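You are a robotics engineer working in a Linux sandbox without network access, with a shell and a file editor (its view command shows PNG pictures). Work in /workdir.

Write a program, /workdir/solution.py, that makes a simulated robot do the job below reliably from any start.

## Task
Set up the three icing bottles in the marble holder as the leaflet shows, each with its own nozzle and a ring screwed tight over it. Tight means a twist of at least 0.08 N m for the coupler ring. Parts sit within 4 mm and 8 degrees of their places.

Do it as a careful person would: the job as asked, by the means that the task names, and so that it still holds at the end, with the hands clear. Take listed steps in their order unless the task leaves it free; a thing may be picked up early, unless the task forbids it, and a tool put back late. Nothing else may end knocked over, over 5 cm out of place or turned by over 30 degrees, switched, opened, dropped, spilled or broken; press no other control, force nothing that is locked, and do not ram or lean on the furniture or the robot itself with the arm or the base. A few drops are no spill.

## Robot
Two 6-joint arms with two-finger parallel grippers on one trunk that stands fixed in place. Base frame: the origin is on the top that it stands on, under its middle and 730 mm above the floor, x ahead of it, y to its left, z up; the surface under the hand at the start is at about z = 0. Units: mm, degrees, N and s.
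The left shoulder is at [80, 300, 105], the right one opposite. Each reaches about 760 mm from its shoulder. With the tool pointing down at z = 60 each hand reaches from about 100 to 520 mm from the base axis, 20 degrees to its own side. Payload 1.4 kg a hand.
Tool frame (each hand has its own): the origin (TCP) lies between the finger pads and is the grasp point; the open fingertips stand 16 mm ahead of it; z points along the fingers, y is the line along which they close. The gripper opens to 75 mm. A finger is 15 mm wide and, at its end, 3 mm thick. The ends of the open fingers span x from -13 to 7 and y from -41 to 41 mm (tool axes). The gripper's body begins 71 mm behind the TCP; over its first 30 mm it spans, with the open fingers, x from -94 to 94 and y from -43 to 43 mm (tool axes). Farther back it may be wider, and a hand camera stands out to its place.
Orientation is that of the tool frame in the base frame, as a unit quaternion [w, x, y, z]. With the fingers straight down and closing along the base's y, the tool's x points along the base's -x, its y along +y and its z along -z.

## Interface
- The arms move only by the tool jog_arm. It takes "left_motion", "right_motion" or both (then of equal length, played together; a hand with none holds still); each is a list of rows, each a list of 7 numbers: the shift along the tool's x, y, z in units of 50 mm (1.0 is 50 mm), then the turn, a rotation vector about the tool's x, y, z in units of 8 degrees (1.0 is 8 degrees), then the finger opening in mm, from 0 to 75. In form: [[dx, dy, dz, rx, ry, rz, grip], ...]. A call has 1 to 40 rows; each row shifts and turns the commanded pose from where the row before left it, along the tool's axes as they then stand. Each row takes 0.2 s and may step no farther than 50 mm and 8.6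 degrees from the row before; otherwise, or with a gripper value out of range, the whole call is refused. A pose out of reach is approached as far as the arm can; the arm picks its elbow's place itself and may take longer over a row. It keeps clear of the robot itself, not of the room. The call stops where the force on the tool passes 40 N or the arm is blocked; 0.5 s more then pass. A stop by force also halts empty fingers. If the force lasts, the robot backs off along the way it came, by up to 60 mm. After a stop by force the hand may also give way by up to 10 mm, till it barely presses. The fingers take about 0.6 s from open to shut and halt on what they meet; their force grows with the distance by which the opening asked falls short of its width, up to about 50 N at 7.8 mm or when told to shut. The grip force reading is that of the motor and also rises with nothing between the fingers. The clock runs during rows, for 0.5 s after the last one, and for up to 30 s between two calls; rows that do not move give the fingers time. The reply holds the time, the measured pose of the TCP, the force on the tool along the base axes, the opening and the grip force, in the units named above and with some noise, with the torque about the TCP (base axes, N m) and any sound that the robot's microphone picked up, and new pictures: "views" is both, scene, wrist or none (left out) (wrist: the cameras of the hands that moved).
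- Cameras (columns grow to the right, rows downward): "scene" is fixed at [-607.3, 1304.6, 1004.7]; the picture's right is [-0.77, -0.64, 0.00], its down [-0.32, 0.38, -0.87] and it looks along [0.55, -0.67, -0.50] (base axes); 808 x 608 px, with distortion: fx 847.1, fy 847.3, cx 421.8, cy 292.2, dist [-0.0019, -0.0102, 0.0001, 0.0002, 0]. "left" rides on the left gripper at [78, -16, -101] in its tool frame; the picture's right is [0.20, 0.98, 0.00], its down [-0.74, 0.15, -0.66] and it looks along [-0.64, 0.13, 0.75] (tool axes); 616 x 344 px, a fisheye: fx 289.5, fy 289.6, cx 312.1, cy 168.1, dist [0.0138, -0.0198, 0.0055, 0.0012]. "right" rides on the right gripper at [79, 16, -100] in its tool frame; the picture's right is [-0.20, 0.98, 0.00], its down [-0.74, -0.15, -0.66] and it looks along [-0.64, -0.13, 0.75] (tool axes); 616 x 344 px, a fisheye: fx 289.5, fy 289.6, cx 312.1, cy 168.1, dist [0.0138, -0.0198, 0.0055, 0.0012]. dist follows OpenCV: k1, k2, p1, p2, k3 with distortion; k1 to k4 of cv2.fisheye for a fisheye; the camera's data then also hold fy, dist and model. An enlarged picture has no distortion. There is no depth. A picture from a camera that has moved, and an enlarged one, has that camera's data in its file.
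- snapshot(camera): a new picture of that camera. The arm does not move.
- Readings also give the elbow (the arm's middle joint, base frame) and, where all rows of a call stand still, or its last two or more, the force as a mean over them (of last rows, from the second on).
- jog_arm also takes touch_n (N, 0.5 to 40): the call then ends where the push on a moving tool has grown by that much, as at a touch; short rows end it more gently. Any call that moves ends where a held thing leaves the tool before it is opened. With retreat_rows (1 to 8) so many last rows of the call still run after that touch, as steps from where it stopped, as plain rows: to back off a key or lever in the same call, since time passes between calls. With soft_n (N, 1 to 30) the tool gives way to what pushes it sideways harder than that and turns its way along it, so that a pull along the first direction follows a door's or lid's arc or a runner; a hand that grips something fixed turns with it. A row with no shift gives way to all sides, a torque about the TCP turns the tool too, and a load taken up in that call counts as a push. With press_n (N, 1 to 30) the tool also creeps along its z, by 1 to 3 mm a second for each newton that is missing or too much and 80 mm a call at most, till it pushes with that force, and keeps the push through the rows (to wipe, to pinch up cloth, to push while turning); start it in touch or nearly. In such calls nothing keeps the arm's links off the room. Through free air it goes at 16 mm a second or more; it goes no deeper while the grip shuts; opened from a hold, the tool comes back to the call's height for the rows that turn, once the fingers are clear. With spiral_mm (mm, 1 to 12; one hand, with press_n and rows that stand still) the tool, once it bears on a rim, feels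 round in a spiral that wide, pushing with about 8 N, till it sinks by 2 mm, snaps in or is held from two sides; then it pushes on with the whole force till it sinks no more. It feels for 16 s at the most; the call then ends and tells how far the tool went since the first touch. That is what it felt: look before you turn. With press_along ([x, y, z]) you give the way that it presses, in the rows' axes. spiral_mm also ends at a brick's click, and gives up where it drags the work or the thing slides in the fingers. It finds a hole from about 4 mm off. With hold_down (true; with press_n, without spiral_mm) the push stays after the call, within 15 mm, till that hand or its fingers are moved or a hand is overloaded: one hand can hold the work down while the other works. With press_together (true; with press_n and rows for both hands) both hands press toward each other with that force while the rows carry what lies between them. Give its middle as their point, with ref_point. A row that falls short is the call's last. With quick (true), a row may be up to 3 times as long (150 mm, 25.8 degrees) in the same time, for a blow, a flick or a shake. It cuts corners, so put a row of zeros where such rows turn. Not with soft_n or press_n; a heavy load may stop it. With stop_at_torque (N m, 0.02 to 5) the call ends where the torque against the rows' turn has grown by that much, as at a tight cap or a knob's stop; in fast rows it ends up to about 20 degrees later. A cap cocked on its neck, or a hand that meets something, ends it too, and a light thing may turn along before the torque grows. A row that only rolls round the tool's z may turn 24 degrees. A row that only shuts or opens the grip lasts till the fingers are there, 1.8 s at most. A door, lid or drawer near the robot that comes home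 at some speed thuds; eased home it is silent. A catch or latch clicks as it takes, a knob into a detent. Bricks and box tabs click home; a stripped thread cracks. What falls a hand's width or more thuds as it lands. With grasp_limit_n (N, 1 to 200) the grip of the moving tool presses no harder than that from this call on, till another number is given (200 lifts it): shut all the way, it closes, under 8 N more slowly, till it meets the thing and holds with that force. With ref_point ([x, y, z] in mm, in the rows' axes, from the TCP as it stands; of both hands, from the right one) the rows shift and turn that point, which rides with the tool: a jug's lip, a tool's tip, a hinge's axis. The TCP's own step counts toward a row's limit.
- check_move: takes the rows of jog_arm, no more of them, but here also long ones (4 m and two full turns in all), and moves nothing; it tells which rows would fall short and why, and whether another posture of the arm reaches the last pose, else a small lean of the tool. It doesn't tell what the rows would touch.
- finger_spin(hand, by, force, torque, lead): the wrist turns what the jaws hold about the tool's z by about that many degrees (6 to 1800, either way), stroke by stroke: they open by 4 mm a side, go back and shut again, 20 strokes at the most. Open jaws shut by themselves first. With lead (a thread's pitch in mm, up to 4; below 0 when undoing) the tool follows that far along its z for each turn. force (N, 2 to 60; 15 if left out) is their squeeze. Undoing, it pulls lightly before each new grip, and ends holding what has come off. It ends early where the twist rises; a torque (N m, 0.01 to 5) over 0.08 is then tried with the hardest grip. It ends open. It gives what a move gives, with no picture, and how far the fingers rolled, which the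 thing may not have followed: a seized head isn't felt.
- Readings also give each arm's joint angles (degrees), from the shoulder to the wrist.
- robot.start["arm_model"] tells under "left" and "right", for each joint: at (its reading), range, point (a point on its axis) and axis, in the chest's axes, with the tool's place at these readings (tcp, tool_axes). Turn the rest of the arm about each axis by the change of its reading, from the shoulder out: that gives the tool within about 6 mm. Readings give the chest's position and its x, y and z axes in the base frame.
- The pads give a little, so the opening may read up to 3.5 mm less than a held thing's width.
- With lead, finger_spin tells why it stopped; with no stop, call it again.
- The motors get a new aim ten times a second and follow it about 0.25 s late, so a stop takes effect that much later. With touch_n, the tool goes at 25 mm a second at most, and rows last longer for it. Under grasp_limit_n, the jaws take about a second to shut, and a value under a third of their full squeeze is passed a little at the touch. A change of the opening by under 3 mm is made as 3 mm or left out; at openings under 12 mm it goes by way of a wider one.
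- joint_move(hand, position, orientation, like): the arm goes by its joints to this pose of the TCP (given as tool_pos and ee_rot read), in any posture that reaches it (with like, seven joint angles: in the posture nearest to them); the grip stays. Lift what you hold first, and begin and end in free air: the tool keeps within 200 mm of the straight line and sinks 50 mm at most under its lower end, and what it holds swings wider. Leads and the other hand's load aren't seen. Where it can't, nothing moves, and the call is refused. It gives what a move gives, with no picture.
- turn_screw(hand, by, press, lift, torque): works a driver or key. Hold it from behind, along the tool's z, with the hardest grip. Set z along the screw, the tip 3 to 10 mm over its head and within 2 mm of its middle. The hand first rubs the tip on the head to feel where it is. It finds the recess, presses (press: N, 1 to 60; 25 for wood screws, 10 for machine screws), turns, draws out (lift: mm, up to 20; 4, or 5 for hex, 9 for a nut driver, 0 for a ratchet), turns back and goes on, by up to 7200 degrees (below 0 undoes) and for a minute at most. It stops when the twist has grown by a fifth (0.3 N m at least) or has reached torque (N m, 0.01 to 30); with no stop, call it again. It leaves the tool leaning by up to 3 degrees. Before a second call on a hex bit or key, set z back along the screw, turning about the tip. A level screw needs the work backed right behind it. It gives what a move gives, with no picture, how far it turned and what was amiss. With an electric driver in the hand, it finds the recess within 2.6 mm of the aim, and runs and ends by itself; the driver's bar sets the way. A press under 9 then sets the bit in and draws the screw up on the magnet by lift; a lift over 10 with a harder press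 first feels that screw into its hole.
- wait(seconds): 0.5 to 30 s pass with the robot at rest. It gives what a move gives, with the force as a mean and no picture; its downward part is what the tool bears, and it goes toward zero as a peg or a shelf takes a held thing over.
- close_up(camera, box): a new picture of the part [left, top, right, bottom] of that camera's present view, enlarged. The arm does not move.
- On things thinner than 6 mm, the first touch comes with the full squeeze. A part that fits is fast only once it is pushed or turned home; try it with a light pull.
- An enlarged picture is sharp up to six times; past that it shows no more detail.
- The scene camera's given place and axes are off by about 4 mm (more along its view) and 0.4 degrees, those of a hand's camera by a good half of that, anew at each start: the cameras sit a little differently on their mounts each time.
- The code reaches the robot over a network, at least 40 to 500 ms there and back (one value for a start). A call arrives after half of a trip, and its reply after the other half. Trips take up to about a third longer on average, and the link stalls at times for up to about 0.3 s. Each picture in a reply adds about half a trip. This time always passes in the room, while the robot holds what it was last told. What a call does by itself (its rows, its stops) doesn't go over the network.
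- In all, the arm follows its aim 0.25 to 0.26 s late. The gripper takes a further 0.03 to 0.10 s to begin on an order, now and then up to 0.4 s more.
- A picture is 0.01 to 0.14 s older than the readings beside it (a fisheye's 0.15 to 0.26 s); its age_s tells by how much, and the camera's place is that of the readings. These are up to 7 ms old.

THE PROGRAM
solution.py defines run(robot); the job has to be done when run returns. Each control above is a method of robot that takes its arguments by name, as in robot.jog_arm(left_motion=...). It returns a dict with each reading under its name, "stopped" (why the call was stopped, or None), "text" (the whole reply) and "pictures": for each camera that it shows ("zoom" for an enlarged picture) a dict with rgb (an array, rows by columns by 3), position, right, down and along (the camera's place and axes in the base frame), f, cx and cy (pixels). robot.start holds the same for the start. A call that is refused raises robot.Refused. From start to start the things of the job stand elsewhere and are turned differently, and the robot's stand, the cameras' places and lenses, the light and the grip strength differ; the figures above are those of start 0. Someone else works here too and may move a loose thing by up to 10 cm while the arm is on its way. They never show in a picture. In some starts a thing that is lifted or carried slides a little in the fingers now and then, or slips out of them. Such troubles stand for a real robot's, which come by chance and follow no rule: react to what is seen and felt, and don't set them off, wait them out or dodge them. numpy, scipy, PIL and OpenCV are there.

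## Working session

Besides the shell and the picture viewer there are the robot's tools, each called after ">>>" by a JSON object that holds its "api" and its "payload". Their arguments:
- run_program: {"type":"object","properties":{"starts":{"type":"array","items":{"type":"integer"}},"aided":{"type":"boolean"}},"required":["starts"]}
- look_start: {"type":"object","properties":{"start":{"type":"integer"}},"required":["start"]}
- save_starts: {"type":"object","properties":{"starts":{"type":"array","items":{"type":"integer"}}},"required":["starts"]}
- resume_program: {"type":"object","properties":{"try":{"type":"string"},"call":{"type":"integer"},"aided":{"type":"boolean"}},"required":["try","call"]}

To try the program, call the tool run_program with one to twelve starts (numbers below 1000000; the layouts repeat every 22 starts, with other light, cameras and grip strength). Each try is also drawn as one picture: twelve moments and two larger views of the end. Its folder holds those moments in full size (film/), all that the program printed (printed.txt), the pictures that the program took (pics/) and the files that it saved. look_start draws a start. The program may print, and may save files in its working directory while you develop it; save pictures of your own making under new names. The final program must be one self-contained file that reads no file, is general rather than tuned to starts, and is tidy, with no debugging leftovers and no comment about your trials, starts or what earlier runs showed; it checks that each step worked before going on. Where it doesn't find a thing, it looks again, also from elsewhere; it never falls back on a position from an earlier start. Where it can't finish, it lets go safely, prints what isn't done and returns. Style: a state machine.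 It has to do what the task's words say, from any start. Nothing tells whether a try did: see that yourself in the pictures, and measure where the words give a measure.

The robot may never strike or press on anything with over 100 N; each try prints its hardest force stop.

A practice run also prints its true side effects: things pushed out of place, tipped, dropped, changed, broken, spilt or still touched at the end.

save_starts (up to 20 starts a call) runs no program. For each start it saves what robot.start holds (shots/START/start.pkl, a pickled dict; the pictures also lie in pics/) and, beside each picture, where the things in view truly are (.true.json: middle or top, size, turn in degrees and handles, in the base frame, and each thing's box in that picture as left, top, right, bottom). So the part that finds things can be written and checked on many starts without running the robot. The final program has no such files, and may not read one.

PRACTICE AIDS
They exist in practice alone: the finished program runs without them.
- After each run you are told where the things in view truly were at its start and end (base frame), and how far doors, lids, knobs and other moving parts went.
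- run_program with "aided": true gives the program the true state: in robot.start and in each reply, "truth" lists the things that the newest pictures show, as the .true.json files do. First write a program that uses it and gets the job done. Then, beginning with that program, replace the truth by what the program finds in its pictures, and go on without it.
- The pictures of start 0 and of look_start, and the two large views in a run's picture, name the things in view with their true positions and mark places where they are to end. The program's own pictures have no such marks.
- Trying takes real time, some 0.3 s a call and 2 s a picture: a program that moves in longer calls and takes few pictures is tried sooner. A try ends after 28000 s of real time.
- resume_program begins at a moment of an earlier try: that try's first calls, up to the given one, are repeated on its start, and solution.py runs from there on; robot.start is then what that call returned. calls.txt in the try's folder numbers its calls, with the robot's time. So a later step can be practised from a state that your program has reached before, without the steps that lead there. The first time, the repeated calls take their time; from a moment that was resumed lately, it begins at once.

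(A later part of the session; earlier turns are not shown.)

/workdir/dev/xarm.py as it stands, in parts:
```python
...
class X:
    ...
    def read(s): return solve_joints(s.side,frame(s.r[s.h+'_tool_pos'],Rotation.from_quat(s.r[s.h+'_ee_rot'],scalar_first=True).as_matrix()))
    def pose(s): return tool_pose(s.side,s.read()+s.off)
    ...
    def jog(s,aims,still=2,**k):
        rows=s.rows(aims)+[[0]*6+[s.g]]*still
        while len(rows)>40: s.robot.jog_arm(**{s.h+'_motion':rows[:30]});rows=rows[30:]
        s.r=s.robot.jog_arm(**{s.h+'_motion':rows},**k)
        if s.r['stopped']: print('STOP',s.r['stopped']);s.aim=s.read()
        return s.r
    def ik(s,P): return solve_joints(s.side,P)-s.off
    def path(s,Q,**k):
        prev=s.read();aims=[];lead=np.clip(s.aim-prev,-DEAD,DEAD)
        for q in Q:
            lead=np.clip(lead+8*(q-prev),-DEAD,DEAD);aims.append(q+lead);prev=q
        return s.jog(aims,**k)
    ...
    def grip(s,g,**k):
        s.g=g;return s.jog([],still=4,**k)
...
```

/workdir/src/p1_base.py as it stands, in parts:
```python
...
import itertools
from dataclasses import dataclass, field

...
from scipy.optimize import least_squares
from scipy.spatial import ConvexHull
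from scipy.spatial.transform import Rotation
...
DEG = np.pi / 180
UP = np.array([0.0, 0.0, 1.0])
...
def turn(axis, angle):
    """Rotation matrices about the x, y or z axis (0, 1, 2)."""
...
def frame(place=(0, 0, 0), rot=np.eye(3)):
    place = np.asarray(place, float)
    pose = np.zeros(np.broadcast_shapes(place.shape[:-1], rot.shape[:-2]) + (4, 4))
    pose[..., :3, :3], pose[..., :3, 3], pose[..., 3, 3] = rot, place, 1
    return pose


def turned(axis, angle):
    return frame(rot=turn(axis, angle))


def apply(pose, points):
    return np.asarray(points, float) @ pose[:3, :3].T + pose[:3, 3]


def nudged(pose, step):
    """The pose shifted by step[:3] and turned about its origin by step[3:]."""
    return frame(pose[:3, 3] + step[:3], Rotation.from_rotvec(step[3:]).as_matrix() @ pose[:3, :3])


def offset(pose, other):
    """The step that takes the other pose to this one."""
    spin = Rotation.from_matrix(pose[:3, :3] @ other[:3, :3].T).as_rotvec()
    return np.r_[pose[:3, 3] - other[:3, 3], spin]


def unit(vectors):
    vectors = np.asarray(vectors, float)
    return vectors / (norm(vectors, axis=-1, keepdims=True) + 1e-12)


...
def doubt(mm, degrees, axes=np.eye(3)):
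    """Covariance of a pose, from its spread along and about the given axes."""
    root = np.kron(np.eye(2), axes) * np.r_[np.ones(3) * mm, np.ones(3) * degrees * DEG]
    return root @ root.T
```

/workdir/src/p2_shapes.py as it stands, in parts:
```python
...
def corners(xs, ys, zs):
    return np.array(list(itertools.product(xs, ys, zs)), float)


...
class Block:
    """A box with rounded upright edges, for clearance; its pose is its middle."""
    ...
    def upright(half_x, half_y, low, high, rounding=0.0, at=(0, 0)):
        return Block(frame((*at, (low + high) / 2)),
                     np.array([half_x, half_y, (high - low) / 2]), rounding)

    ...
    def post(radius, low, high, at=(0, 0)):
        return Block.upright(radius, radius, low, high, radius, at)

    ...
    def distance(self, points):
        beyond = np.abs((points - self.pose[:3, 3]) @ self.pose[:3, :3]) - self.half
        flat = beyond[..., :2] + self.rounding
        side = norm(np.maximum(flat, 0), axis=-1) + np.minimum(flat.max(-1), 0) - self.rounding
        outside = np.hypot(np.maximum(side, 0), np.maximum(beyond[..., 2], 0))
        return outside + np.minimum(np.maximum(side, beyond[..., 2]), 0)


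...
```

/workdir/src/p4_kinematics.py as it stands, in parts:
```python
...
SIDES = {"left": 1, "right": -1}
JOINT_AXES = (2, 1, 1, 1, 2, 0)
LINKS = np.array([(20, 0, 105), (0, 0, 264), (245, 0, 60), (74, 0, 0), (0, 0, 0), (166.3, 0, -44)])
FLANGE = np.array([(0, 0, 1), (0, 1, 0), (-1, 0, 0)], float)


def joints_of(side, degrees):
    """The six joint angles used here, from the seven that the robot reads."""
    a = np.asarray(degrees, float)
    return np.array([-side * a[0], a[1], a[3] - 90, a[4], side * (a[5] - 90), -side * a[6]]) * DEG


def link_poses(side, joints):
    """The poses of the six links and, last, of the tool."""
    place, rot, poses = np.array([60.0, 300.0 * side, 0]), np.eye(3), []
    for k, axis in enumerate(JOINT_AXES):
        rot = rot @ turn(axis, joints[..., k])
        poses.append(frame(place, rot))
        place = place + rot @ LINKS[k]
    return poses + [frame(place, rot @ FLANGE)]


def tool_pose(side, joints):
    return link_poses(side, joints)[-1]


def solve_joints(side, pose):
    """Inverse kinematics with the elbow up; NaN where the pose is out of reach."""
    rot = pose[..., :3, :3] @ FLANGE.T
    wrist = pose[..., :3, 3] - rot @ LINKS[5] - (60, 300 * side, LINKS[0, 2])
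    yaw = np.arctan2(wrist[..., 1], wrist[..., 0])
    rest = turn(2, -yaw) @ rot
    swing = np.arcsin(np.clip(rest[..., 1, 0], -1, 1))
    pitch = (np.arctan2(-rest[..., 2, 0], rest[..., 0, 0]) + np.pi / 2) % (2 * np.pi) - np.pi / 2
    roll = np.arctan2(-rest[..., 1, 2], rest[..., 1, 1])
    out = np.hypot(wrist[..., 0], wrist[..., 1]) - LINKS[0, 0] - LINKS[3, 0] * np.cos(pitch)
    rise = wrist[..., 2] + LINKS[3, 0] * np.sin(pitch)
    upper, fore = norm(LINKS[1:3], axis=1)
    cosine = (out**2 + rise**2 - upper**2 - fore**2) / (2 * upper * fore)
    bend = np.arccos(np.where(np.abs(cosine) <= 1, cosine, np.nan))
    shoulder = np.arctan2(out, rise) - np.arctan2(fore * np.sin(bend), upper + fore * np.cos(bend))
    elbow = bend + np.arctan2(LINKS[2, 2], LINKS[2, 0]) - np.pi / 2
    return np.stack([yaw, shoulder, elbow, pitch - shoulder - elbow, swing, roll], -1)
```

>>> {"api": "resume_program", "payload": {"try": "007_start34", "call": 61, "aided": true}}

```text
start 34: the program ran to its end; ended at 351 s after 105 calls; force stops 0; side effects: none; picture: runs/008_start34/film.png
truly, at the start (base frame, mm): marble bottle holder middle [335.0, 163.0, 19.0], turned 7.0 degrees; pink icing bottle middle [400.0, 421.0, 56.0], turned 1.0 degrees; silver star nozzle middle [463.0, 58.0, 21.0], turned 42.0 degrees; yellow icing bottle middle [126.0, 501.0, 56.0], turned 43.0 degrees; black round nozzle middle [413.0, -119.0, 21.0], turned -17.0 degrees; green icing bottle middle [440.0, 323.0, 56.0], turned -149.0 degrees; gold fluted nozzle middle [465.0, -106.0, 21.0], turned -167.0 degrees; coupler ring middle [468.0, -189.0, 9.0], turned 87.0 degrees; coupler ring middle [384.0, 42.0, 9.0], turned -112.0 degrees; coupler ring middle [155.0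, -111.0, 9.0], turned 24.0 degrees; leaflet middle [660.0, 210.0, 133.0], turned -89.0 degrees
truly, at the end (base frame, mm): marble bottle holder middle [335.0, 164.0, 19.0], turned 7.0 degrees; pink icing bottle middle [400.0, 421.0, 56.0], turned 1.0 degrees; silver star nozzle middle [334.0, 167.0, 133.0], turned 32.0 degrees; yellow icing bottle middle [334.0, 167.0, 66.0], turned 5.0 degrees; black round nozzle middle [413.0, -119.0, 21.0], turned -17.0 degrees; green icing bottle middle [440.0, 323.0, 56.0], turned -149.0 degrees; gold fluted nozzle middle [465.0, -106.0, 21.0], turned -167.0 degrees; coupler ring middle [468.0, -189.0, 9.0], turned 87.0 degrees; coupler ring middle [334.0, 167.0, 109.0], turned -116.0 degrees; coupler ring middle [155.0, -111.0, 9.0], turned 24.0 degrees; leaflet middle [660.0, 210.0, 133.0], turned -89.0 degrees
3 16.4 ring 109.0 -117.0 0 bot 66.0 4.0 0 H [335.0, 163.0] 7.0
  -16 hd -14.2 [334.  167.6 116.1] F [2.11, -2.15, -0.33] Tz 0.28 gap 36.5 13.9 ring 109.0 -117.0 0 bot 66.0 4.0 0 H [335.0, 163.0] 7.0
  -24 hd -23.6 [335.5 167.  116.4] F [1.28, -1.02, -0.57] Tz 0.05 gap 35.7 14.5 ring 110.0 -117.0 1 bot 67.0 5.0 1 H [335.0, 163.0] 7.0
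  -32 hd -30.2 [333.5 167.7 117.2] F [-0.17, -0.57, -2.61] Tz 0.26 gap 35.7 14.0 ring 110.0 -116.0 2 bot 67.0 5.0 2 H [335.0, 163.0] 7.0
grip 25 hd 0.1 [333.3 167.7 115.9] F [-0.28, 0.07, -0.12] Tz 0.01 gap 35.8 24.4 ring 109.0 -115.0 1 bot 66.0 6.0 1 H [335.0, 163.0] 7.0
  -8 hd -5.1 [333.  168.3 116.2] F [1.15, -2.81, -0.95] Tz 0.5 gap 35.8 25.3 ring 109.0 -117.0 1 bot 66.0 4.0 1 H [335.0, 163.0] 7.0
  -16 hd -13.0 [334.  167.7 116. ] F [1.76, -2.06, 0.07] Tz 0.5 gap 36.3 27.1 ring 109.0 -117.0 0 bot 66.0 4.0 0 H [335.0, 163.0] 7.0
  -24 hd -21.9 [331.8 168.6 116. ] F [1.52, -2.09, -0.58] Tz 0.34 gap 35.8 25.0 ring 109.0 -117.0 0 bot 66.0 4.0 0 H [335.0, 163.0] 7.0
  -32 hd -29.2 [333.4 168.3 115.7] F [-1.05, -1.68, -1.84] Tz 0.54 gap 35.4 22.7 ring 109.0 -117.0 0 bot 66.0 4.0 0 H [335.0, 163.0] 7.0
grip 35 hd -0.1 [331.7 167.2 116.8] F [-0.58, 0.58, -0.15] Tz -0.01 gap 35.6 29.1 ring 109.0 -117.0 1 bot 66.0 4.0 1 H [335.0, 163.0] 7.0
  -8 hd -4.1 [332.2 168.2 117. ] F [0.91, -3.27, 0.29] Tz 0.72 gap 35.8 30.5 ring 109.0 -118.0 1 bot 66.0 4.0 1 H [335.0, 163.0] 7.0
  -16 hd -12.9 [331.7 168.6 117. ] F [1.23, -2.81, -0.89] Tz 0.55 gap 36.3 32.5 ring 109.0 -117.0 0 bot 66.0 4.0 0 H [335.0, 163.0] 7.0
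  -24 hd -23.0 [334.2 167.8 117.4] F [2.07, -1.97, 0.0] Tz 0.15 gap 35.7 29.8 ring 109.0 -117.0 1 bot 66.0 4.0 1 H [335.0, 163.0] 7.0
  -32 hd -28.6 [334.5 167.8 117.4] F [-0.05, -1.88, -0.08] Tz 0.55 gap 35.3 28.0 ring 109.0 -117.0 1 bot 66.0 4.0 1 H [335.0, 163.0] 7.0
grip 50 hd 0.1 [332.1 168.1 117.3] F [-0.58, 0.29, 0.0] Tz 0.02 gap 35.4 50.0 ring 109.0 -116.0 1 bot 66.0 5.0 1 H [335.0, 164.0] 7.0
  -8 hd -2.8 [332.4 169.4 117.6] F [-0.37, -3.93, 0.69] Tz 1.05 gap 35.4 49.7 ring 110.0 -117.0 2 bot 67.0 4.0 1 H [335.0, 164.0] 7.0
  -16 hd -11.8 [330.2 169.1 117.8] F [0.21, -2.89, 0.37] Tz 0.79 gap 36.0 49.9 ring 109.0 -117.0 1 bot 66.0 4.0 1 H [335.0, 164.0] 7.0
  -24 hd -22.2 [332.6 168.4 117.4] F [1.75, -2.18, -0.68] Tz 0.31 gap 35.6 50.2 ring 109.0 -117.0 0 bot 66.0 4.0 0 H [335.0, 164.0] 7.0
  -32 hd -27.8 [334.  168.  117.3] F [-1.26, -2.44, 0.0] Tz 0.78 gap 35.1 48.0 ring 109.0 -118.0 1 bot 66.0 4.0 1 H [335.0, 164.0] 7.0
```

```bash
cd /workdir; ls runs | tail -2; head -42 runs/008*/printed.txt | cut -c1-250
```

```text
007_start34
008_start34
rel hd -30.0 [335.2 168.6 126.8] F [-0.61, 0.16, -0.07] Tz 0.0 gap 55.2 0.1 ring 115.0 -114.0 0 bot 66.0 7.0 0 H [335.0, 163.0] 7.0
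turn hd -76.1 [335.6 166.6 118.9] F [-1.46, -1.01, -1.28] Tz 0.04 gap 36.5 10.6 ring 114.0 146.0 1 bot 66.0 4.0 1 H [335.0, 163.0] 7.0
turn hd -76.3 [335.8 164.6 118.4] F [-1.43, -0.97, -1.78] Tz 0.0 gap 35.4 14.6 ring 114.0 45.0 0 bot 66.0 4.0 0 H [335.0, 163.0] 7.0
turn hd -76.0 [335.4 166.7 117.3] F [-1.29, -0.64, -1.66] Tz 0.0 gap 36.3 9.1 ring 113.0 -54.0 1 bot 66.0 5.0 1 H [335.0, 163.0] 7.0
turn hd -76.0 [335.7 165.7 117. ] F [-1.27, -0.41, -1.08] Tz 0.0 gap 36.5 10.5 ring 112.0 -154.0 1 bot 66.0 4.0 1 H [335.0, 163.0] 7.0
turn hd -76.1 [336.2 165.3 115.7] F [-1.09, -0.34, -0.87] Tz 0.05 gap 35.4 13.8 ring 111.0 105.0 1 bot 66.0 4.0 1 H [335.0, 163.0] 7.0
turn hd -75.9 [335.7 165.4 115.5] F [-1.26, -0.55, -1.36] Tz 0.01 gap 36.3 9.0 ring 110.0 6.0 1 bot 66.0 4.0 1 H [335.0, 163.0] 7.0
turn hd -75.8 [335.9 165.6 114.6] F [-1.72, -0.93, -0.17] Tz 0.09 gap 36.4 10.7 ring 110.0 -94.0 1 bot 66.0 4.0 1 H [335.0, 163.0] 7.0
STOP stopped in row 4 (left hand): the torque grew by the amount asked; the commanded pose is now the measured one
turn hd 6.0 [336.2 167.9 114.3] F None Tz -0.04 gap 35.4 13.8 ring 109.0 -113.0 1 bot 66.0 5.0 1 H [335.0, 163.0] 7.0
clock: 245.0
left_tool_pos: [335.2, 167.3, 111.9]
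left_ee_rot: [0.254, -0.058, 0.966, -0.005]
left_ft_force: [-0.7, 0.1, -1.0]
left_wrist_torque: [0.06, 0.0, -0.04]
left_finger_gap: 35.4
left_gripper_force: 13.8
left_joint angles: [29.5, -8.1, 0.0, 116.7, 45.9, 105.0, 32.9]
left_elbow: [44.7, 307.9, 366.1]
right_tool_pos: [395.8, -295.7, 122.0]
right_ee_rot: [-0.017, 0.001, 1.0, 0.003]
right_ft_force: [0.2, -0.2, -0.4]
right_wrist_torque: [-0.01, 0.01, -0.03]
right_finger_gap: 75.0
right_gripper_force: 0.0
right_joint angles: [0.4, 26.2, 0.0, 73.2, 82.5, 89.6, 0.5]
right_elbow: [196.9, -299.1, 342.2]
left joints allow a turn about the tool's z of: [160.0, -80.0]
chest position: [0.2, 0.0, 104.9]
chest axes: [[1.0, 0.0, 0.0], [0.0, 1.0, 0.0], [0.0, 0.0, 1.0]]
stopped in row 4 (left hand): the torque grew by the amount asked; the commanded pose is now the measured one
open hd 5.9 [336.2 167.8 114.3] F [-0.03, 0.03, -0.05] Tz -0.03 gap 52.4 0.1 ring 109.0 -112.0 0 bot 66.0 6.0 0 H [335.0, 163.0] 7.0
grip 8 hd -0.0 [331.7 168.3 116.6] F [0.17, -0.48, -0.11] Tz 0.01 gap 36.3 10.2 ring 109.0 -112.0 1 bot 66.0 6.0 1 H [335.0, 163.0] 7.0
  -8 hd -6.7 [332.2 168.3 116.5] F [0.59, -1.63, 0.17] Tz 0.24 gap 36.4 10.8 ring 109.0 -117.0 0 bot 66.0 4.0 0 H [335.0, 163.0] 7.0
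  -16 hd -15.0 [332.1 168.2 116.4] F [0.02, -0.7, 0.03] Tz 0.13 gap 36.7 9.7 ring 109.0 -117.0 0 bot 66.0 4.0 0 H [335.0, 163.0] 7.0
  -24 hd -23.9 [330.9 168.8 116.4] F [0.51, -0.84, 0.81] Tz 0.09 gap 36.3 7.7 ring 109.0 -117.0 0 bot 66.0 4.0 0 H [335.0, 163.0] 7.0
  -32 hd -30.9 [330.5 169.5 116.3] F [-0.94, -0.17, -1.0] Tz 0.17 gap 36.0 6.2 ring 109.0 -117.0 0 bot 66.0 4.0 0 H [335.0, 163.0] 7.0
grip 15 hd 0.2 [333.  167.5 115.7] F [-0.4, 0.27, -0.17] Tz 0.01 gap 35.8 14.7 ring 109.0 -117.0 1 bot 66.0 4.0 0 H [335.0, 163.0] 7.0
  -8 hd -5.8 [332.  167.5 115.9] F [1.05, -1.84, -0.15] Tz 0.37 gap 36.3 16.4 ring 109.0 -117.0 0 bot 66.0 4.0 0 H [335.0, 163.0] 7.0
  -16 hd -14.2 [334.  167.6 116.1] F [2.11, -2.15, -0.33] Tz 0.28 gap 36.5 13.9 ring 109.0 -117.0 0 bot 66.0 4.0 0 H [335.0, 163.0] 7.0
  -24 hd -23.6 [335.5 167.  116.4] F [1.28, -1.02, -0.57] Tz 0.05 gap 35.7 14.5 ring 110.0 -117.0 1 bot 67.0 5.0 1 H [335.0, 163.0] 7.0
  -32 hd -30.2 [333.5 167.7 117.2] F [-0.17, -0.57, -2.61] Tz 0.26 gap 35.7 14.0 ring 110.0 -116.0 2 bot 67.0 5.0 2 H [335.0, 163.0] 7.0
```

```bash
cd /workdir; cat > dev/e5.py <<'EOF'
def run(robot):
    f=open('log.txt','w');P=lambda *a:print(*a,file=f,flush=True)
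    np.set_printoptions(precision=2)
    a=X(robot,'right',[0]*6)
    a.jog([np.radians([0,5,-5,70,0,0])])
    q0=np.radians([-5,15,-20,60,0,0]);D=[]
    for sg in (1,-1):
        a.jog([q0-sg*6*DEG]);a.jog(np.linspace(q0-sg*6*DEG,q0,9)[1:],still=1);d=(q0-a.read())/DEG
        a.r=robot.wait(seconds=4);P('lag',d,'after 4s',(q0-a.read())/DEG);D.append(d)
    dead=(D[0]-D[1])/2*DEG
    rng=np.random.default_rng(0);A=tool_pose(-1,q0)
    for name in ('none','lead','leadhold','dither'):
        E=[];E2=[]
        for k in range(8):
            T=nudged(A,np.r_[rng.normal(0,6,3),rng.normal(0,.02,3)]);qt=a.ik(T)
            for it,EE in enumerate((E,E2)):
                q=a.read();lead=np.clip((qt-q)*8,-dead,dead);L=list(np.linspace(q,qt,5 if it==0 else 3)[1:])
                if name=='none': aims=L
                if name=='lead': aims=[x+lead for x in L]+[qt]
                if name=='leadhold': aims=[x+lead for x in L]+[qt+lead,qt]
                if name=='dither': aims=L+[qt+dead*s for s in (1.6,-1.4,1.2,-1.1,1,-.9,.7,-.5,0)]
                a.jog(aims,still=0);e=offset(a.pose(),T);EE.append([norm(e[:3]),norm(e[3:])/DEG])
        P(name,np.mean(E,0),np.max(E,0),'second',np.mean(E2,0),np.max(E2,0))
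EOF
cat src/p1_base.py src/p4_kinematics.py dev/xarm.py dev/e5.py > solution.py
```

```text
(no output)
```

>>> {"api": "run_program", "payload": {"starts": [34,9,0,3], "aided": true}}

```text
start 34: the program ran to its end; ended at 166 s after 71 calls; force stops 0; side effects: none; picture: runs/009_start34/film.png
truly, at the start (base frame, mm): marble bottle holder middle [335.0, 163.0, 19.0], turned 7.0 degrees; pink icing bottle middle [400.0, 421.0, 56.0], turned 1.0 degrees; silver star nozzle middle [463.0, 58.0, 21.0], turned 42.0 degrees; yellow icing bottle middle [126.0, 501.0, 56.0], turned 43.0 degrees; black round nozzle middle [413.0, -119.0, 21.0], turned -17.0 degrees; green icing bottle middle [440.0, 323.0, 56.0], turned -149.0 degrees; gold fluted nozzle middle [465.0, -106.0, 21.0], turned -167.0 degrees; coupler ring middle [468.0, -189.0, 9.0], turned 87.0 degrees; coupler ring middle [384.0, 42.0, 9.0], turned -112.0 degrees; coupler ring middle [155.0, -111.0, 9.0], turned 24.0 degrees; leaflet middle [660.0, 210.0, 133.0], turned -89.0 degrees
truly, at the end (base frame, mm): marble bottle holder middle [335.0, 163.0, 19.0], turned 7.0 degrees; pink icing bottle middle [400.0, 421.0, 56.0], turned 1.0 degrees; silver star nozzle middle [463.0, 58.0, 21.0], turned 42.0 degrees; yellow icing bottle middle [126.0, 501.0, 56.0], turned 43.0 degrees; black round nozzle middle [413.0, -119.0, 21.0], turned -17.0 degrees; green icing bottle middle [440.0, 323.0, 56.0], turned -149.0 degrees; gold fluted nozzle middle [465.0, -106.0, 21.0], turned -167.0 degrees; coupler ring middle [468.0, -189.0, 9.0], turned 87.0 degrees; coupler ring middle [384.0, 42.0, 9.0], turned -112.0 degrees; coupler ring middle [155.0, -111.0, 9.0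], turned 24.0 degrees; leaflet middle [660.0, 210.0, 133.0], turned -89.0 degrees

start 9: the program ran to its end; ended at 137 s after 71 calls; force stops 0; side effects: none; picture: runs/009_start9/film.png
truly, at the start (base frame, mm): marble bottle holder middle [269.0, 141.0, 19.0], turned 152.0 degrees; pink icing bottle middle [307.0, 590.0, 56.0], turned 104.0 degrees; silver star nozzle middle [387.0, -167.0, 21.0], turned 76.0 degrees; yellow icing bottle middle [358.0, 333.0, 56.0], turned 105.0 degrees; black round nozzle middle [467.0, 90.0, 21.0], turned -10.0 degrees; green icing bottle middle [440.0, 415.0, 56.0], turned -85.0 degrees; gold fluted nozzle middle [495.0, -14.0, 21.0], turned -90.0 degrees; coupler ring middle [275.0, -53.0, 9.0], turned -171.0 degrees; coupler ring middle [381.0, -36.0, 9.0], turned 30.0 degrees; coupler ring middle [498.0, 174.0, 9.0], turned -13.0 degrees; leaflet middle [725.0, 236.0, 133.0], turned -101.0 degrees
truly, at the end (base frame, mm): marble bottle holder middle [269.0, 141.0, 19.0], turned 152.0 degrees; pink icing bottle middle [307.0, 590.0, 56.0], turned 104.0 degrees; yellow icing bottle middle [358.0, 333.0, 56.0], turned 105.0 degrees; black round nozzle middle [467.0, 90.0, 21.0], turned -10.0 degrees; green icing bottle middle [440.0, 415.0, 56.0], turned -85.0 degrees; gold fluted nozzle middle [495.0, -14.0, 21.0], turned -90.0 degrees; coupler ring middle [275.0, -53.0, 9.0], turned -171.0 degrees; coupler ring middle [381.0, -36.0, 9.0], turned 30.0 degrees; coupler ring middle [498.0, 174.0, 9.0], turned -13.0 degrees; leaflet middle [725.0, 236.0, 133.0], turned -101.0 degrees

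start 0: the program ran to its end; ended at 136 s after 71 calls; force stops 0; side effects: none; picture: runs/009_start0/film.png
truly, at the start (base frame, mm): marble bottle holder middle [402.0, 199.0, 19.0], turned 83.0 degrees; pink icing bottle middle [437.0, 427.0, 56.0], turned 89.0 degrees; silver star nozzle middle [179.0, 89.0, 21.0], turned -159.0 degrees; yellow icing bottle middle [308.0, 479.0, 56.0], turned 177.0 degrees; black round nozzle middle [360.0, -147.0, 21.0], turned 172.0 degrees; green icing bottle middle [519.0, 168.0, 56.0], turned -110.0 degrees; gold fluted nozzle middle [352.0, -212.0, 21.0], turned -168.0 degrees; coupler ring middle [537.0, 255.0, 9.0], turned 123.0 degrees; coupler ring middle [593.0, -68.0, 9.0], turned 19.0 degrees; coupler ring middle [312.0, -2.0, 9.0], turned -138.0 degrees; leaflet middle [737.0, 292.0, 133.0], turned -89.0 degrees
truly, at the end (base frame, mm): marble bottle holder middle [402.0, 199.0, 19.0], turned 83.0 degrees; pink icing bottle middle [437.0, 427.0, 56.0], turned 89.0 degrees; silver star nozzle middle [179.0, 89.0, 21.0], turned -159.0 degrees; yellow icing bottle middle [308.0, 479.0, 56.0], turned 177.0 degrees; black round nozzle middle [360.0, -147.0, 21.0], turned 172.0 degrees; green icing bottle middle [519.0, 168.0, 56.0], turned -110.0 degrees; gold fluted nozzle middle [352.0, -212.0, 21.0], turned -168.0 degrees; coupler ring middle [537.0, 255.0, 9.0], turned 123.0 degrees; coupler ring middle [593.0, -68.0, 9.0], turned 19.0 degrees; coupler ring middle [312.0, -2.0, 9.0], turned -138.0 degrees; leaflet middle [737.0, 292.0, 133.0], turned -89.0 degrees

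start 3: the program ran to its end; ended at 145 s after 71 calls; force stops 0; side effects: none; picture: runs/009_start3/film.png
truly, at the start (base frame, mm): marble bottle holder middle [298.0, 51.0, 19.0], turned -43.0 degrees; pink icing bottle middle [641.0, 208.0, 56.0], turned -136.0 degrees; silver star nozzle middle [128.0, 72.0, 21.0], turned -74.0 degrees; yellow icing bottle middle [434.0, 219.0, 56.0], turned 139.0 degrees; black round nozzle middle [182.0, 45.0, 21.0], turned -53.0 degrees; green icing bottle middle [476.0, 113.0, 56.0], turned 131.0 degrees; gold fluted nozzle middle [331.0, -150.0, 21.0], turned 138.0 degrees; coupler ring middle [88.0, -39.0, 9.0], turned 179.0 degrees; coupler ring middle [229.0, -133.0, 9.0], turned -119.0 degrees; coupler ring middle [244.0, -57.0, 9.0], turned -132.0 degrees; leaflet middle [609.0, -61.0, 133.0], turned -141.0 degrees
truly, at the end (base frame, mm): marble bottle holder middle [298.0, 51.0, 19.0], turned -43.0 degrees; pink icing bottle middle [641.0, 208.0, 56.0], turned -136.0 degrees; silver star nozzle middle [128.0, 72.0, 21.0], turned -74.0 degrees; yellow icing bottle middle [434.0, 219.0, 56.0], turned 139.0 degrees; black round nozzle middle [182.0, 45.0, 21.0], turned -53.0 degrees; green icing bottle middle [476.0, 113.0, 56.0], turned 131.0 degrees; gold fluted nozzle middle [331.0, -150.0, 21.0], turned 138.0 degrees; coupler ring middle [88.0, -39.0, 9.0], turned 179.0 degrees; coupler ring middle [229.0, -133.0, 9.0], turned -119.0 degrees; coupler ring middle [244.0, -57.0, 9.0], turned -132.0 degrees; leaflet middle [609.0, -61.0, 133.0], turned -141.0 degrees
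```

```bash
cd /workdir; cat runs/009*/log.txt
```

```text
lag [0.22 0.57 0.39 0.35 0.19 0.45] after 4s [0.19 0.63 0.25 0.44 0.21 0.43]
lag [-0.21 -0.75 -0.24 -0.65 -0.49 -0.38] after 4s [-0.23 -0.69 -0.24 -0.59 -0.37 -0.37]
none [3.92 0.69] [6.87 1.22] second [3.9  0.63] [5.29 1.04]
lead [1.74 0.28] [2.25 0.55] second [1.52 0.23] [2.14 0.42]
leadhold [2.01 0.35] [3.1  0.52] second [1.59 0.26] [2.6  0.46]
dither [1.78 0.21] [2.2  0.33] second [1.76 0.28] [2.64 0.43]
lag [0.22 0.42 0.38 0.15 0.21 0.46] after 4s [0.18 0.45 0.27 0.23 0.23 0.44]
lag [-0.09 -0.43 -0.95  0.23 -0.31 -0.34] after 4s [-0.06 -0.49 -0.78  0.12 -0.33 -0.31]
none [3.77 0.71] [5.44 1.13] second [3.65 0.63] [5.34 0.95]
lead [3.81 0.73] [5.51 1.38] second [2.77 0.47] [5.88 1.01]
leadhold [3.45 0.72] [4.3  1.13] second [2.76 0.5 ] [4.73 0.87]
dither [1.62 0.24] [2.61 0.32] second [1.53 0.22] [2.27 0.47]
lag [ 0.19  0.14  0.53 -0.09  0.2   0.2 ] after 4s [ 0.18  0.15  0.49 -0.06  0.21  0.19]
lag [-0.18 -0.88  0.02 -0.41 -0.47 -0.12] after 4s [-0.14 -0.83  0.03 -0.36 -0.5  -0.08]
none [3.53 0.75] [7.22 1.34] second [3.29 0.69] [6.18 1.06]
lead [2.19 0.39] [3.86 0.73] second [2.34 0.38] [3.46 0.57]
leadhold [2.49 0.45] [4.29 0.73] second [1.8  0.33] [3.53 0.51]
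dither [2.23 0.36] [3.53 0.5 ] second [2.51 0.39] [3.24 0.5 ]
lag [-0.02  0.48  0.27  0.31  0.74  0.16] after 4s [-0.03  0.41  0.33  0.21  0.75  0.15]
lag [-0.25 -0.86 -0.13 -0.28 -0.29 -0.25] after 4s [-0.22 -0.76 -0.22 -0.17 -0.31 -0.23]
none [3.92 0.82] [8.32 1.42] second [3.71 0.74] [7.15 1.2 ]
lead [1.77 0.32] [2.91 0.49] second [1.62 0.32] [2.38 0.52]
leadhold [1.2  0.28] [1.87 0.44] second [1.33 0.23] [2.31 0.34]
dither [1.72 0.3 ] [3.06 0.57] second [1.41 0.2 ] [1.88 0.34]
```

```bash
cd /workdir; python - <<'EOF'
p='src/p4_kinematics.py';s=open(p).read()
s=s.replace('''FLANGE = np.array([(0, 0, 1), (0, 1, 0), (-1, 0, 0)], float)
''','''FLANGE = np.array([(0, 0, 1), (0, 1, 0), (-1, 0, 0)], float)
JOINTS_LOW = np.array([-140, -70, -61, -85, -82, -113]) * DEG
JOINTS_HIGH = np.array([140, 110, 80, 85, 82, 113]) * DEG
PARKED = np.array([0, -30, 0, 80, 0, 0]) * DEG
PINCH = np.array([-1.0, 0, 8])      # where the pads meet a part, in the tool frame
WIDE_OPEN = 75.0

# The robot as balls (x, y, z, radius): links in their own frames, the hand in the tool frame.
UPPER_ARM_BALLS = np.linspace((0, 0, 0, 42), (0, 0, 264, 42), 7)
FOREARM_BALLS = np.linspace((40, 0, 55, 38), (215, 0, 60, 31), 6)
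WRIST_BALLS = np.array([(0, 0, 0, 38), (40, 0, 10, 34), (85, 0, 0, 34), (74, 0, 65, 40)])
PALM_BALLS = np.array([(-44, 0, z, 33) for z in (-110, -135)]
                      + [(x, y, -80, 17) for x in (-80, -44, -8) for y in (-30, 0, 30)])
CAMERA_BALLS = np.array([(85, -18, -111, 18), (60, -15, -116, 9), (38, -12, -119, 8), (14, -9, -122, 8)])
FINGER_BALLS = np.array([(x, y, z, radius) for y, z, radius, xs in (
    (1.5, 13, 3, (3.5, -3)), (2.5, 2, 4, (3, -13)), (4, -11, 5, (2, -12, -25)),
    (7, -25, 7, (0, -20, -40)), (11, -42, 10, (-3, -30, -58)), (13, -60, 12, (-5, -32, -58, -84)))
    for x in xs])
MAST_BALLS = np.vstack([np.linspace((0, 0, 70, 32), (-165, 0, 546, 32), 14),
                        [(0, 0, 20, 56), (-163, 0, 610, 35), (-130, 0, 670, 75)]])
''')
s=s.replace('''def joints_of(''','''def foot(side):
    return np.array([60.0, 300.0 * side, 0])


def camera_mount(side):
    right, along = np.array([.2024 * side, .9793, 0]), np.array([-.6432, .1333 * side, .754])
    return frame((78.3, -16.2 * side, -101), np.c_[right, np.cross(along, right), along])


def joints_of(''')
s=s.replace("place, rot, poses = np.array([60.0, 300.0 * side, 0]), np.eye(3), []","place, rot, poses = foot(side), np.eye(3), []")
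s=s.replace("- (60, 300 * side, LINKS[0, 2])","- foot(side) - LINKS[0, 2] * UP")
s+='''def hand_balls(side, gap):
    fingers = [(FINGER_BALLS + (0, gap / 2, 0, 0)) * (1, way, 1, 1) for way in (1, -1)]
    return np.vstack([PALM_BALLS, CAMERA_BALLS * (1, side, 1, 1)] + fingers)


def place_balls(pose, balls):
    centres = balls[:, :3] @ np.swapaxes(pose[..., :3, :3], -1, -2) + pose[..., None, :3, 3]
    return np.concatenate([centres, np.broadcast_to(balls[:, 3:], centres.shape[:-1] + (1,))], -1)


def link_balls(poses):
    return np.concatenate([place_balls(pose, balls) for pose, balls in
                           zip(poses[1:], (UPPER_ARM_BALLS, FOREARM_BALLS, WRIST_BALLS))], -2)


'''
open(p,'w').write(s)
EOF
cat > src/p5_belief.py <<'EOF'
# -------------------------------------------------------------------------------- belief

class Belief:
    """A Kalman filter over all that is known by sight: things, cameras and joint errors."""

    def __init__(self):
        self.unknowns, self.spread = [], np.zeros((0, 0))

    def update(self, levers, spread, surprise, information):
        """Takes in a pose that was fitted with this spread as its prior."""
        reach = self.spread @ levers.T
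        steps = reach @ np.linalg.solve(spread, surprise)
        gained = reach @ np.linalg.solve(np.eye(6) + information @ spread, information) @ reach.T
        self.spread -= (gained + gained.T) / 2
        for unknown in self.unknowns:
            value, step = unknown.value, steps[unknown.slot]
            unknown.value = nudged(value, step) if value.ndim == 2 else value + step


class Unknown:
    """Six numbers of the belief: a pose, or an angle for each joint."""

    def __init__(self, belief, value, spread):
        self.belief, self.slot = belief, slice(len(belief.spread), len(belief.spread) + 6)
        belief.unknowns.append(self)
        belief.spread = np.pad(belief.spread, (0, 6))
        self.reset(value, spread)

    def reset(self, value, spread, keep=0.0):
        self.value = value
        self.belief.spread[self.slot] *= keep
        self.belief.spread[:, self.slot] *= keep
        self.belief.spread[self.slot, self.slot] += spread


class Body(Unknown):
    """A pose in the base frame, or in the tool frame of the arm that carries it."""

    def __init__(self, belief, value, spread, carrier=None):
        super().__init__(belief, value, spread)
        self.carrier = carrier

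    @property
    def pose(self):
        return self.carrier.pose @ self.value if self.carrier else self.value

    def levers(self, point):
        """How a frame that rides on this body at the point moves with each number of the belief."""
        rows = np.zeros((6, len(self.belief.spread)))
        axes = self.carrier.pose[:3, :3] if self.carrier else np.eye(3)
        swing = np.cross(axes.T, point - self.pose[:3, 3]).T
        rows[:, self.slot] = np.block([[axes, swing], [np.zeros((3, 3)), axes]])
        if self.carrier:
            links = link_poses(self.carrier.side, self.carrier.joints)
            rows[:, self.carrier.zero.slot] = rows[:, self.carrier.play.slot] = np.transpose(
                [np.r_[np.cross(link[:3, k], point - link[:3, 3]), link[:3, k]]
                 for link, k in zip(links, JOINT_AXES)])
        return rows


class Thing(Body):
    def __init__(self, belief, name, shape):
        super().__init__(belief, frame(), doubt(1, 1))
        self.name, self.kind, self.shape = name, name.split()[-1], shape
        self.found = False
        self.pocket = None      # the colour of the pocket that it is set up in

    def put(self, value, spread, carrier=None):
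        self.reset(value, spread)
        self.carrier, self.found = carrier, True


EOF
cat > src/p6_arm.py <<'EOF'
# ---------------------------------------------------------------------------------- arms

class Setback(Exception):
    """A step did not go as it should."""


class Arm:
    """One arm.  Its joints and poses are the true ones: the readings, corrected by sight."""

    def __init__(self, robot, name, belief):
        self.robot, self.name, self.side = robot, name, SIDES[name]
        self.zero = Unknown(belief, np.zeros(6), np.diag(np.repeat([1.2, 2.2], 3) * DEG)**2)
        self.play = Unknown(belief, np.zeros(6), np.zeros((6, 6)))
        self.camera = Body(belief, camera_mount(self.side), doubt(2, .3), self)
        self.read(robot.start)
        self.aim, self.grip, self.last_look = self.reading, WIDE_OPEN, self.reading
        # Friction holds each joint back by its drag; its aim is also off by a steady bias.
        self.drag, self.bias = np.array([.2, .55, .4, .3, .35, .3]) * DEG, np.zeros(6)

    def read(self, reply):
        self.reply = reply
        rot = Rotation.from_quat(np.roll(self.sensed("ee_rot"), -1)).as_matrix()
        steady = solve_joints(self.side, frame(self.sensed("tool_pos"), rot))
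        noisy = joints_of(self.side, self.sensed("joint angles"))
        self.reading = steady if (np.abs(steady - noisy) < 2 * DEG).all() else noisy

    def sensed(self, what):
        return self.reply[f"{self.name}_{what}"]

    @property
    def gap(self):
        return self.sensed("finger_gap")

    @property
    def error(self):
        return self.zero.value + self.play.value

    @property
    def joints(self):
        return self.reading + self.error

    @property
    def pose(self):
        return tool_pose(self.side, self.joints)

    def forget_play(self):
        """What sag and backlash did at the last look holds less the farther the arm has gone."""
        keep = .9 * np.exp(-norm(self.reading - self.last_look) / (60 * DEG))
        self.play.reset(keep * self.play.value, np.eye(6) * (1 - keep**2) * (.3 * DEG)**2, keep)
        self.last_look = self.reading

    def solve(self, poses, pivots, most, step=4 * DEG):
        """Joints for tool poses, and how far the hand has to lean out about the pivots for them."""
        joints, leans = np.full((len(poses), 6), np.nan), np.full(len(poses), np.inf)
        axes = unit(np.cross(pivots - foot(self.side), UP))
        for angle in np.arange(0, most + 1e-6, step):
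            todo = np.flatnonzero(np.isinf(leans))
            if not len(todo):
                break
            rot = Rotation.from_rotvec(axes[todo] * angle).as_matrix()
            tried = solve_joints(self.side, frame(pivots[todo], rot) @ frame(-pivots[todo]) @ poses[todo])
            fits = ((tried - self.error > JOINTS_LOW) & (tried - self.error < JOINTS_HIGH)).all(1)
            joints[todo[fits]], leans[todo[fits]] = tried[fits], angle
        return joints, leans

    def jog(self, aims, **options):
        """Sends the motors through these aims, one row each.  Returns why it stopped, if it did."""
        for first in range(0, len(aims), 40):
            part = aims[first:first + 40]
            poses = tool_pose(self.side, np.vstack([self.aim, part]))
            steps = inv(poses[:-1]) @ poses[1:]
            spins = Rotation.from_matrix(steps[:, :3, :3]).as_rotvec()
            rows = np.c_[steps[:, :3, 3] / 50, spins / (8 * DEG), np.full(len(part), self.grip)]
            self.read(self.robot.jog_arm(**{f"{self.name}_motion": rows.tolist()}, **options))
            if self.reply["stopped"]:
                self.aim = self.reading
                return self.reply["stopped"]
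            self.aim = part[-1]
        return None

    def paced(self, path, pace):
        """Points along a path of joints, at most the pace (mm) and a like turn apart."""
        fine = np.vstack([np.linspace(a, b, 20) for a, b in zip(path, path[1:])])
        poses = tool_pose(self.side, fine)
        steps = inv(poses[:-1]) @ poses[1:]
        spins = Rotation.from_matrix(steps[:, :3, :3]).magnitude()
        rows = np.r_[0, np.cumsum(np.maximum(norm(steps[:, :3, 3], axis=1), 260 * spins))] / pace
        ticks = np.linspace(0, rows[-1], int(rows[-1]) + 2)[1:]
        return np.transpose([np.interp(ticks, rows, angles) for angles in fine.T])

    def follow(self, path, pace, **options):
        """Goes through the joint positions, aiming ahead of each joint by its drag."""
        points = self.paced(np.vstack([self.joints, path]), pace) - self.error
        lead, aims = np.clip(self.aim - self.bias - self.reading, -self.drag, self.drag), [self.aim]
        for before, point in zip(np.vstack([self.reading, points]), points):
            lead = np.clip(lead + 10 * (point - before), -self.drag, self.drag)
            aims.extend(self.paced([aims[-1], point + self.bias + lead], 38))
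        stopped = self.jog(aims[1:] + [aims[-1], points[-1] + self.bias], **options)
        self.lead, self.short = lead, points[-1] - self.reading
        return stopped

    def travel(self, path, pace=32):
        """Follows a path through free air, and learns the friction from where it ends."""
        stopped = self.follow(path, pace)
        if stopped:
            raise Setback(f"the {self.name} arm was stopped: {stopped}")
        short = np.clip(self.short, -DEG, DEG)
        self.bias = self.bias + .45 * short
        self.drag = np.clip(self.drag + .15 * short * self.lead / self.drag, .1 * DEG, 1.5 * DEG)

    def line(self, target, pivot=PINCH):
        """Joint positions that take a point of the tool straight to where it is at the target."""
        start = self.pose @ frame(pivot)
        step = offset(target @ frame(pivot), start)
        poses = np.array([nudged(start, step * share) for share in np.linspace(0, 1, 7)[1:]])
        joints, leans = self.solve(poses @ frame(-pivot), poses[:, :3, 3], 35 * DEG, .5 * DEG)
        if np.isinf(leans).any():
            raise Setback(f"the {self.name} arm does not reach its place")
        return joints

    def settle(self, target, pivot=PINCH, within=1.2):
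        """Goes straight to the target and corrects until the pivot is within so many mm."""
        for _ in range(5):
            self.travel(self.line(target, pivot), 12)
            if norm(apply(self.pose, pivot) - apply(target, pivot)) < within:
                break

    def set_grip(self, opening, force=200):
        self.grip = opening
        self.jog([self.aim] * 4, grasp_limit_n=force)


EOF
cat > src/p7_planning.py <<'EOF'
# ------------------------------------------------------------------------------ planning

AMPLE = 40.0            # clearance beyond this makes no difference
TRAVEL_HEIGHT = 130.0   # the hand and its load pass over anything that may stand on the table
SET_DOWN_COST = 6.0
ENTRY = {"bottle": 42.0, "nozzle": 22.0, "ring": 58.0}      # a part enters its seat from this high
SYMMETRY = {"bottle": 4, "nozzle": 24, "ring": 24}
FIXTURES = [block for side in SIDES.values() for block in (
    Block.upright(38, 102, 0, 12, at=foot(side)[:2]), Block.post(48, 0, 110, foot(side)[:2]))]
FIXTURES.append(Block.post(52, 0, 70))


@dataclass
class Grip:
    pose: np.ndarray    # of the tool, in the part's frame
    width: float
    opening: float
    force: float
    cost: float


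def grip_pose(height, tilt, around=0.0):
    """Pads level, at this height on the part's axis; with a tilt the camera dips under the hand."""
    return frame(height * UP, turn(2, around) @ turn(1, np.pi / 2 - tilt) @ FLANGE) @ frame(-PINCH)


def grips(height, width, opening, force, tilts, arounds=(0,), cost=0.0):
    return [Grip(grip_pose(height, tilt * DEG, around * DEG), width, opening, force,
                 cost + ((tilt - 15) / 35)**2) for tilt in tilts for around in arounds]


TILTS = (-30, -20, -10, 0, 10, 20, 30, 38, 44, 49)
GRIPS = {"bottle": grips(70, 42, 70, 20, TILTS + (55, 60))
         + grips(98, 26.5, 70, 20, (40, 50, 60, 68, 74, 79), range(0, 90, 15), 2),
         "nozzle": grips(14, 25, 48, 12, TILTS),
         "ring": grips(14, 36.5, 58, 12, TILTS)}
SCREW_GRIPS = grips(12, 36.5, 52, 15, range(0, 70, 8))


class Room:
    """The free space of one arm, with its fingers so far open and perhaps with a load."""

    def __init__(self, arm, blocks, balls, gap, load=None):
        self.arm, self.blocks, self.balls = arm, blocks + FIXTURES, np.vstack([balls, MAST_BALLS])
        self.hand = hand_balls(arm.side, gap)
        if load:
            box = np.linspace(load.shape.points.min(0), load.shape.points.max(0), 3).T
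            self.hand = np.vstack([self.hand, np.c_[apply(load.value, corners(*box)), np.ones(27)]])

    def clearance(self, joints):
        """For each row of joints, the least distance to the table, things and the robot itself."""
        poses = link_poses(self.arm.side, joints)
        links, hand = link_balls(poses), place_balls(poses[-1], self.hand)
        balls = np.concatenate([links[:, 3:], hand], 1)
        points, radii = balls[..., :3].reshape(-1, 3), balls[..., 3].ravel()
        # Fingertips and loads are meant to come close to the table.
        free = np.minimum(points[:, 2] + 14 * (radii < 5), AMPLE + radii)
        tree = cKDTree(points, balanced_tree=False, compact_nodes=False)
        for block in self.blocks:
            near = tree.query_ball_point(block.pose[:3, 3], norm(block.half) + 2 * AMPLE)
            free[near] = np.minimum(free[near], block.distance(points[near]))
        for ball in self.balls:
            near = tree.query_ball_point(ball[:3], ball[3] + 2 * AMPLE)
            free[near] = np.minimum(free[near], norm(points[near] - ball[:3], axis=1) - ball[3] - 8)
        upper, bulky = links[:, :len(UPPER_ARM_BALLS), None], hand[:, None, self.hand[:, 3] > 11]
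        own = norm(upper[..., :3] - bulky[..., :3], axis=-1) - upper[..., 3] - bulky[..., 3]
        return np.minimum((free - radii).reshape(balls.shape[:2]).min(1), own.min((1, 2)))

    def height(self, joints):
        hand = place_balls(tool_pose(self.arm.side, joints), self.hand)
        return (hand[..., 2] - hand[..., 3]).min(-1)

    def passable(self, start, end, height=-np.inf):
        line = np.linspace(start, end, int(np.abs(end - start).max() / (2 * DEG)) + 3)
        if self.height(line).min() < height:
            return False
        free = self.clearance(line)
        return free.min() >= min(22, free[0] - 2, free[-1] - 2)

    def exits(self, joints):
        """Roomy postures straight above these joints, or drawn in, each with its cost."""
        pose = tool_pose(self.arm.side, joints)
        inward = unit((foot(self.arm.side) - pose[:3, 3]) * (1, 1, 0))
        shifts = np.array([rise * UP + pull * inward for rise in (0, 30, 60, 90, 130, 180)
                           for pull in (0, .6 * rise, 1.5 * rise, -.6 * rise)][3:])
        raised, leans = self.arm.solve(frame(shifts) @ pose, apply(pose, PINCH) + shifts, 60 * DEG)
        options = list(zip(norm(shifts, axis=1) + 4 * leans / DEG, raised))
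        parked = np.r_[joints[0], PARKED[1:]]
        options += [(400 + 300 * share, joints + share * (parked - joints)) for share in (.3, .6, 1)]
        return [(cost, way) for cost, way in options if np.isfinite(cost)
                and self.clearance(way[None])[0] > 15 and self.passable(joints, way)]

    def route(self, goal):
        """Joint positions that lead from where the arm is up, over and down to the goal."""
        pairs = itertools.product(self.exits(self.arm.joints), self.exits(goal))
        pairs = [(a[1], b[1]) for a, b in sorted(pairs, key=lambda pair: pair[0][0] + pair[1][0])]
        for detour in ([], [PARKED]):
            for first, last in pairs:
                stops = [first, *detour, last]
                if all(self.passable(a, b, TRAVEL_HEIGHT) for a, b in zip(stops, stops[1:])):
                    return stops + [goal]
        raise Setback(f"the {self.arm.name} arm has no free way")

    def rate(self, poses, pivots, most):
        """Joints for tool poses, and costs for leaning, strained joints and tight room."""
        joints, leans = self.arm.solve(poses, pivots, most)
        costs, fine = np.full(len(poses), np.inf), np.isfinite(leans)
        if fine.any():
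            free = self.clearance(joints[fine])
            spare = np.minimum(joints[fine] - JOINTS_LOW, JOINTS_HIGH - joints[fine])
            strain = (np.clip(1 - spare / (10 * DEG), 0, 1)**2).sum(1) + joints[fine, 4:]**2 @ (.3, .1)
            tight = np.where(free > 3, (np.maximum(18 - free, 0) / 6)**2, np.inf)
            costs[fine] = strain + tight + 8 * (leans[fine] / (most + 1e-6))**2
        return joints, costs


@dataclass
class Visit:
    """A way to bring a hand to a part's place."""
    cost: float
    arm: Arm
    grip: Grip
    spin: np.ndarray    # the turn by which the part's symmetry is used
    way: np.ndarray     # from the place to where the hand comes in

    def tool(self, part_pose, share=0.0):
        return frame(share * self.way) @ part_pose @ self.spin @ self.grip.pose


def visits(room, pose, choices, symmetry, entry=None):
    """For each grip, all visits to a part: to set it down from the entry's height, or else to
    come at it with it in the camera's view and lift it."""
    spins = turned(2, np.arange(symmetry) * 2 * np.pi / symmetry)
    tools = np.array([pose @ spins @ grip.pose for grip in choices]).reshape(-1, 4, 4)
    pivots = tools[:, :3, 3] + tools[:, :3, :3] @ PINCH
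    if entry:
        pivots[:], ways = pose[:3, 3], np.tile(entry * UP, (len(tools), 1))
        stations = [(0 * ways, 12), (ways / 2, 20), (ways, 24)]
    else:
        dipped = tools[:, 2:3, 0] < 0
        ways = unit(UP - 4 * tools[:, :3, 2] * dipped)
        ways *= np.clip((TRAVEL_HEIGHT + 10 - pivots[:, 2:]) / np.maximum(ways[:, 2:], .1), 70, 130)
        stations = [(0 * ways, 0), (0 * ways + 40 * UP, 28), (.4 * ways, 20), (ways, 28)]
    costs = np.zeros(len(tools))
    for shifts, most in stations:
        alive = np.flatnonzero(np.isfinite(costs))
        rated = room.rate(frame(shifts[alive]) @ tools[alive], (pivots + shifts)[alive], most * DEG)[1]
        costs[alive] = np.hypot(costs[alive], rated)
    return [[Visit(costs[k] + grip.cost, room.arm, grip, spin, ways[k])
             for k, spin in enumerate(spins, index * symmetry)] for index, grip in enumerate(choices)]


def cheapest(options):
    return min(options, key=lambda option: option.cost)


@dataclass
class Transfer:
    cost: float
    part: Thing
    pick: Visit
    place: Visit
    target: np.ndarray
    pocket: str = None      # none where the part is only set down on the table


def plan_transfer(world, part, pocket):
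    """The first move of the cheapest way to a part's seat, if need be by way of the table."""
    choices = GRIPS[part.kind]
    rooms = [world.room(arm, choices[0].opening, [part] + world.stack(pocket)) for arm in world.arms]

    def best_visits(pose, entry=None):
        return [cheapest(options) for room in rooms
                for options in visits(room, pose, choices, SYMMETRY[part.kind], entry)]

    def link(picks, places, target, further=0.0, into=None):
        return cheapest([Transfer(pick.cost + place.cost + further, part, pick, place, target, into)
                         for pick, place in zip(picks, places)
                         if not into or pick.grip.width == choices[0].width])

    seat = world.seat(part.kind, pocket)
    here, there = best_visits(part.pose), best_visits(seat, ENTRY[part.kind])
    options = [link(here, there, seat, into=pocket)]
    if options[0].cost > cheapest(here).cost + cheapest(there).cost + SET_DOWN_COST:
        spots = [(spot, best_visits(spot, 30), best_visits(spot)) for spot in world.free_spots(part)]
        to_go = [link(picks, there, seat, into=pocket).cost for _, _, picks in spots]
        to_go = [min([cost] + [link(picks, places, spot, rest + SET_DOWN_COST).cost
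                               for (spot, places, _), rest in zip(spots, to_go)])
                 for (_, _, picks), cost in zip(spots, to_go)]
        options += [link(here, places, spot, rest + SET_DOWN_COST)
                    for (spot, places, _), rest in zip(spots, to_go)]
    return cheapest(options)


@dataclass
class Strokes:
    """The hand comes in by the visit and swings about the ring from back to forth, clockwise."""
    cost: float
    visit: Visit
    back: float
    forth: float


def plan_strokes(world, ring):
    count, options = 48, []
    for arm in world.arms:
        room = world.room(arm, SCREW_GRIPS[0].opening, world.stack(ring.pocket))
        for around in visits(room, ring.pose, SCREW_GRIPS, count):
            tools = np.array([visit.tool(frame(-4 * UP) @ ring.pose) for visit in around])
            joints, costs = room.rate(tools, tools[:, :3, 3], 0)
            costs = np.maximum(costs, room.rate(frame(7 * UP) @ tools, tools[:, :3, 3], 0)[1])
            smooth = np.abs(joints - np.roll(joints, 1, axis=0)).max(1) < 25 * DEG
            for index, visit in enumerate(around):
                fine = np.roll(smooth & (costs < costs.min() + 1.5), -index)
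                back = np.cumprod(fine[:10]).sum() - 1
                forth = np.cumprod(fine[:-10:-1]).sum()
                if fine[0] and back + forth:
                    options.append(Strokes(visit.cost + 30 / (back + forth), visit,
                                           back * 2 * np.pi / count, -forth * 2 * np.pi / count))
    if not options or np.isinf(cheapest(options).cost):
        raise Setback(f"no hand can turn the ring on the {ring.pocket} bottle")
    return cheapest(options)


EOF
sed -i 's/from scipy.spatial import ConvexHull/from scipy.spatial import ConvexHull, cKDTree/; /^import heapq/d; /least_squares/d; s/import dataclass, field/import dataclass/' src/p1_base.py
```

```text
(no output)
```

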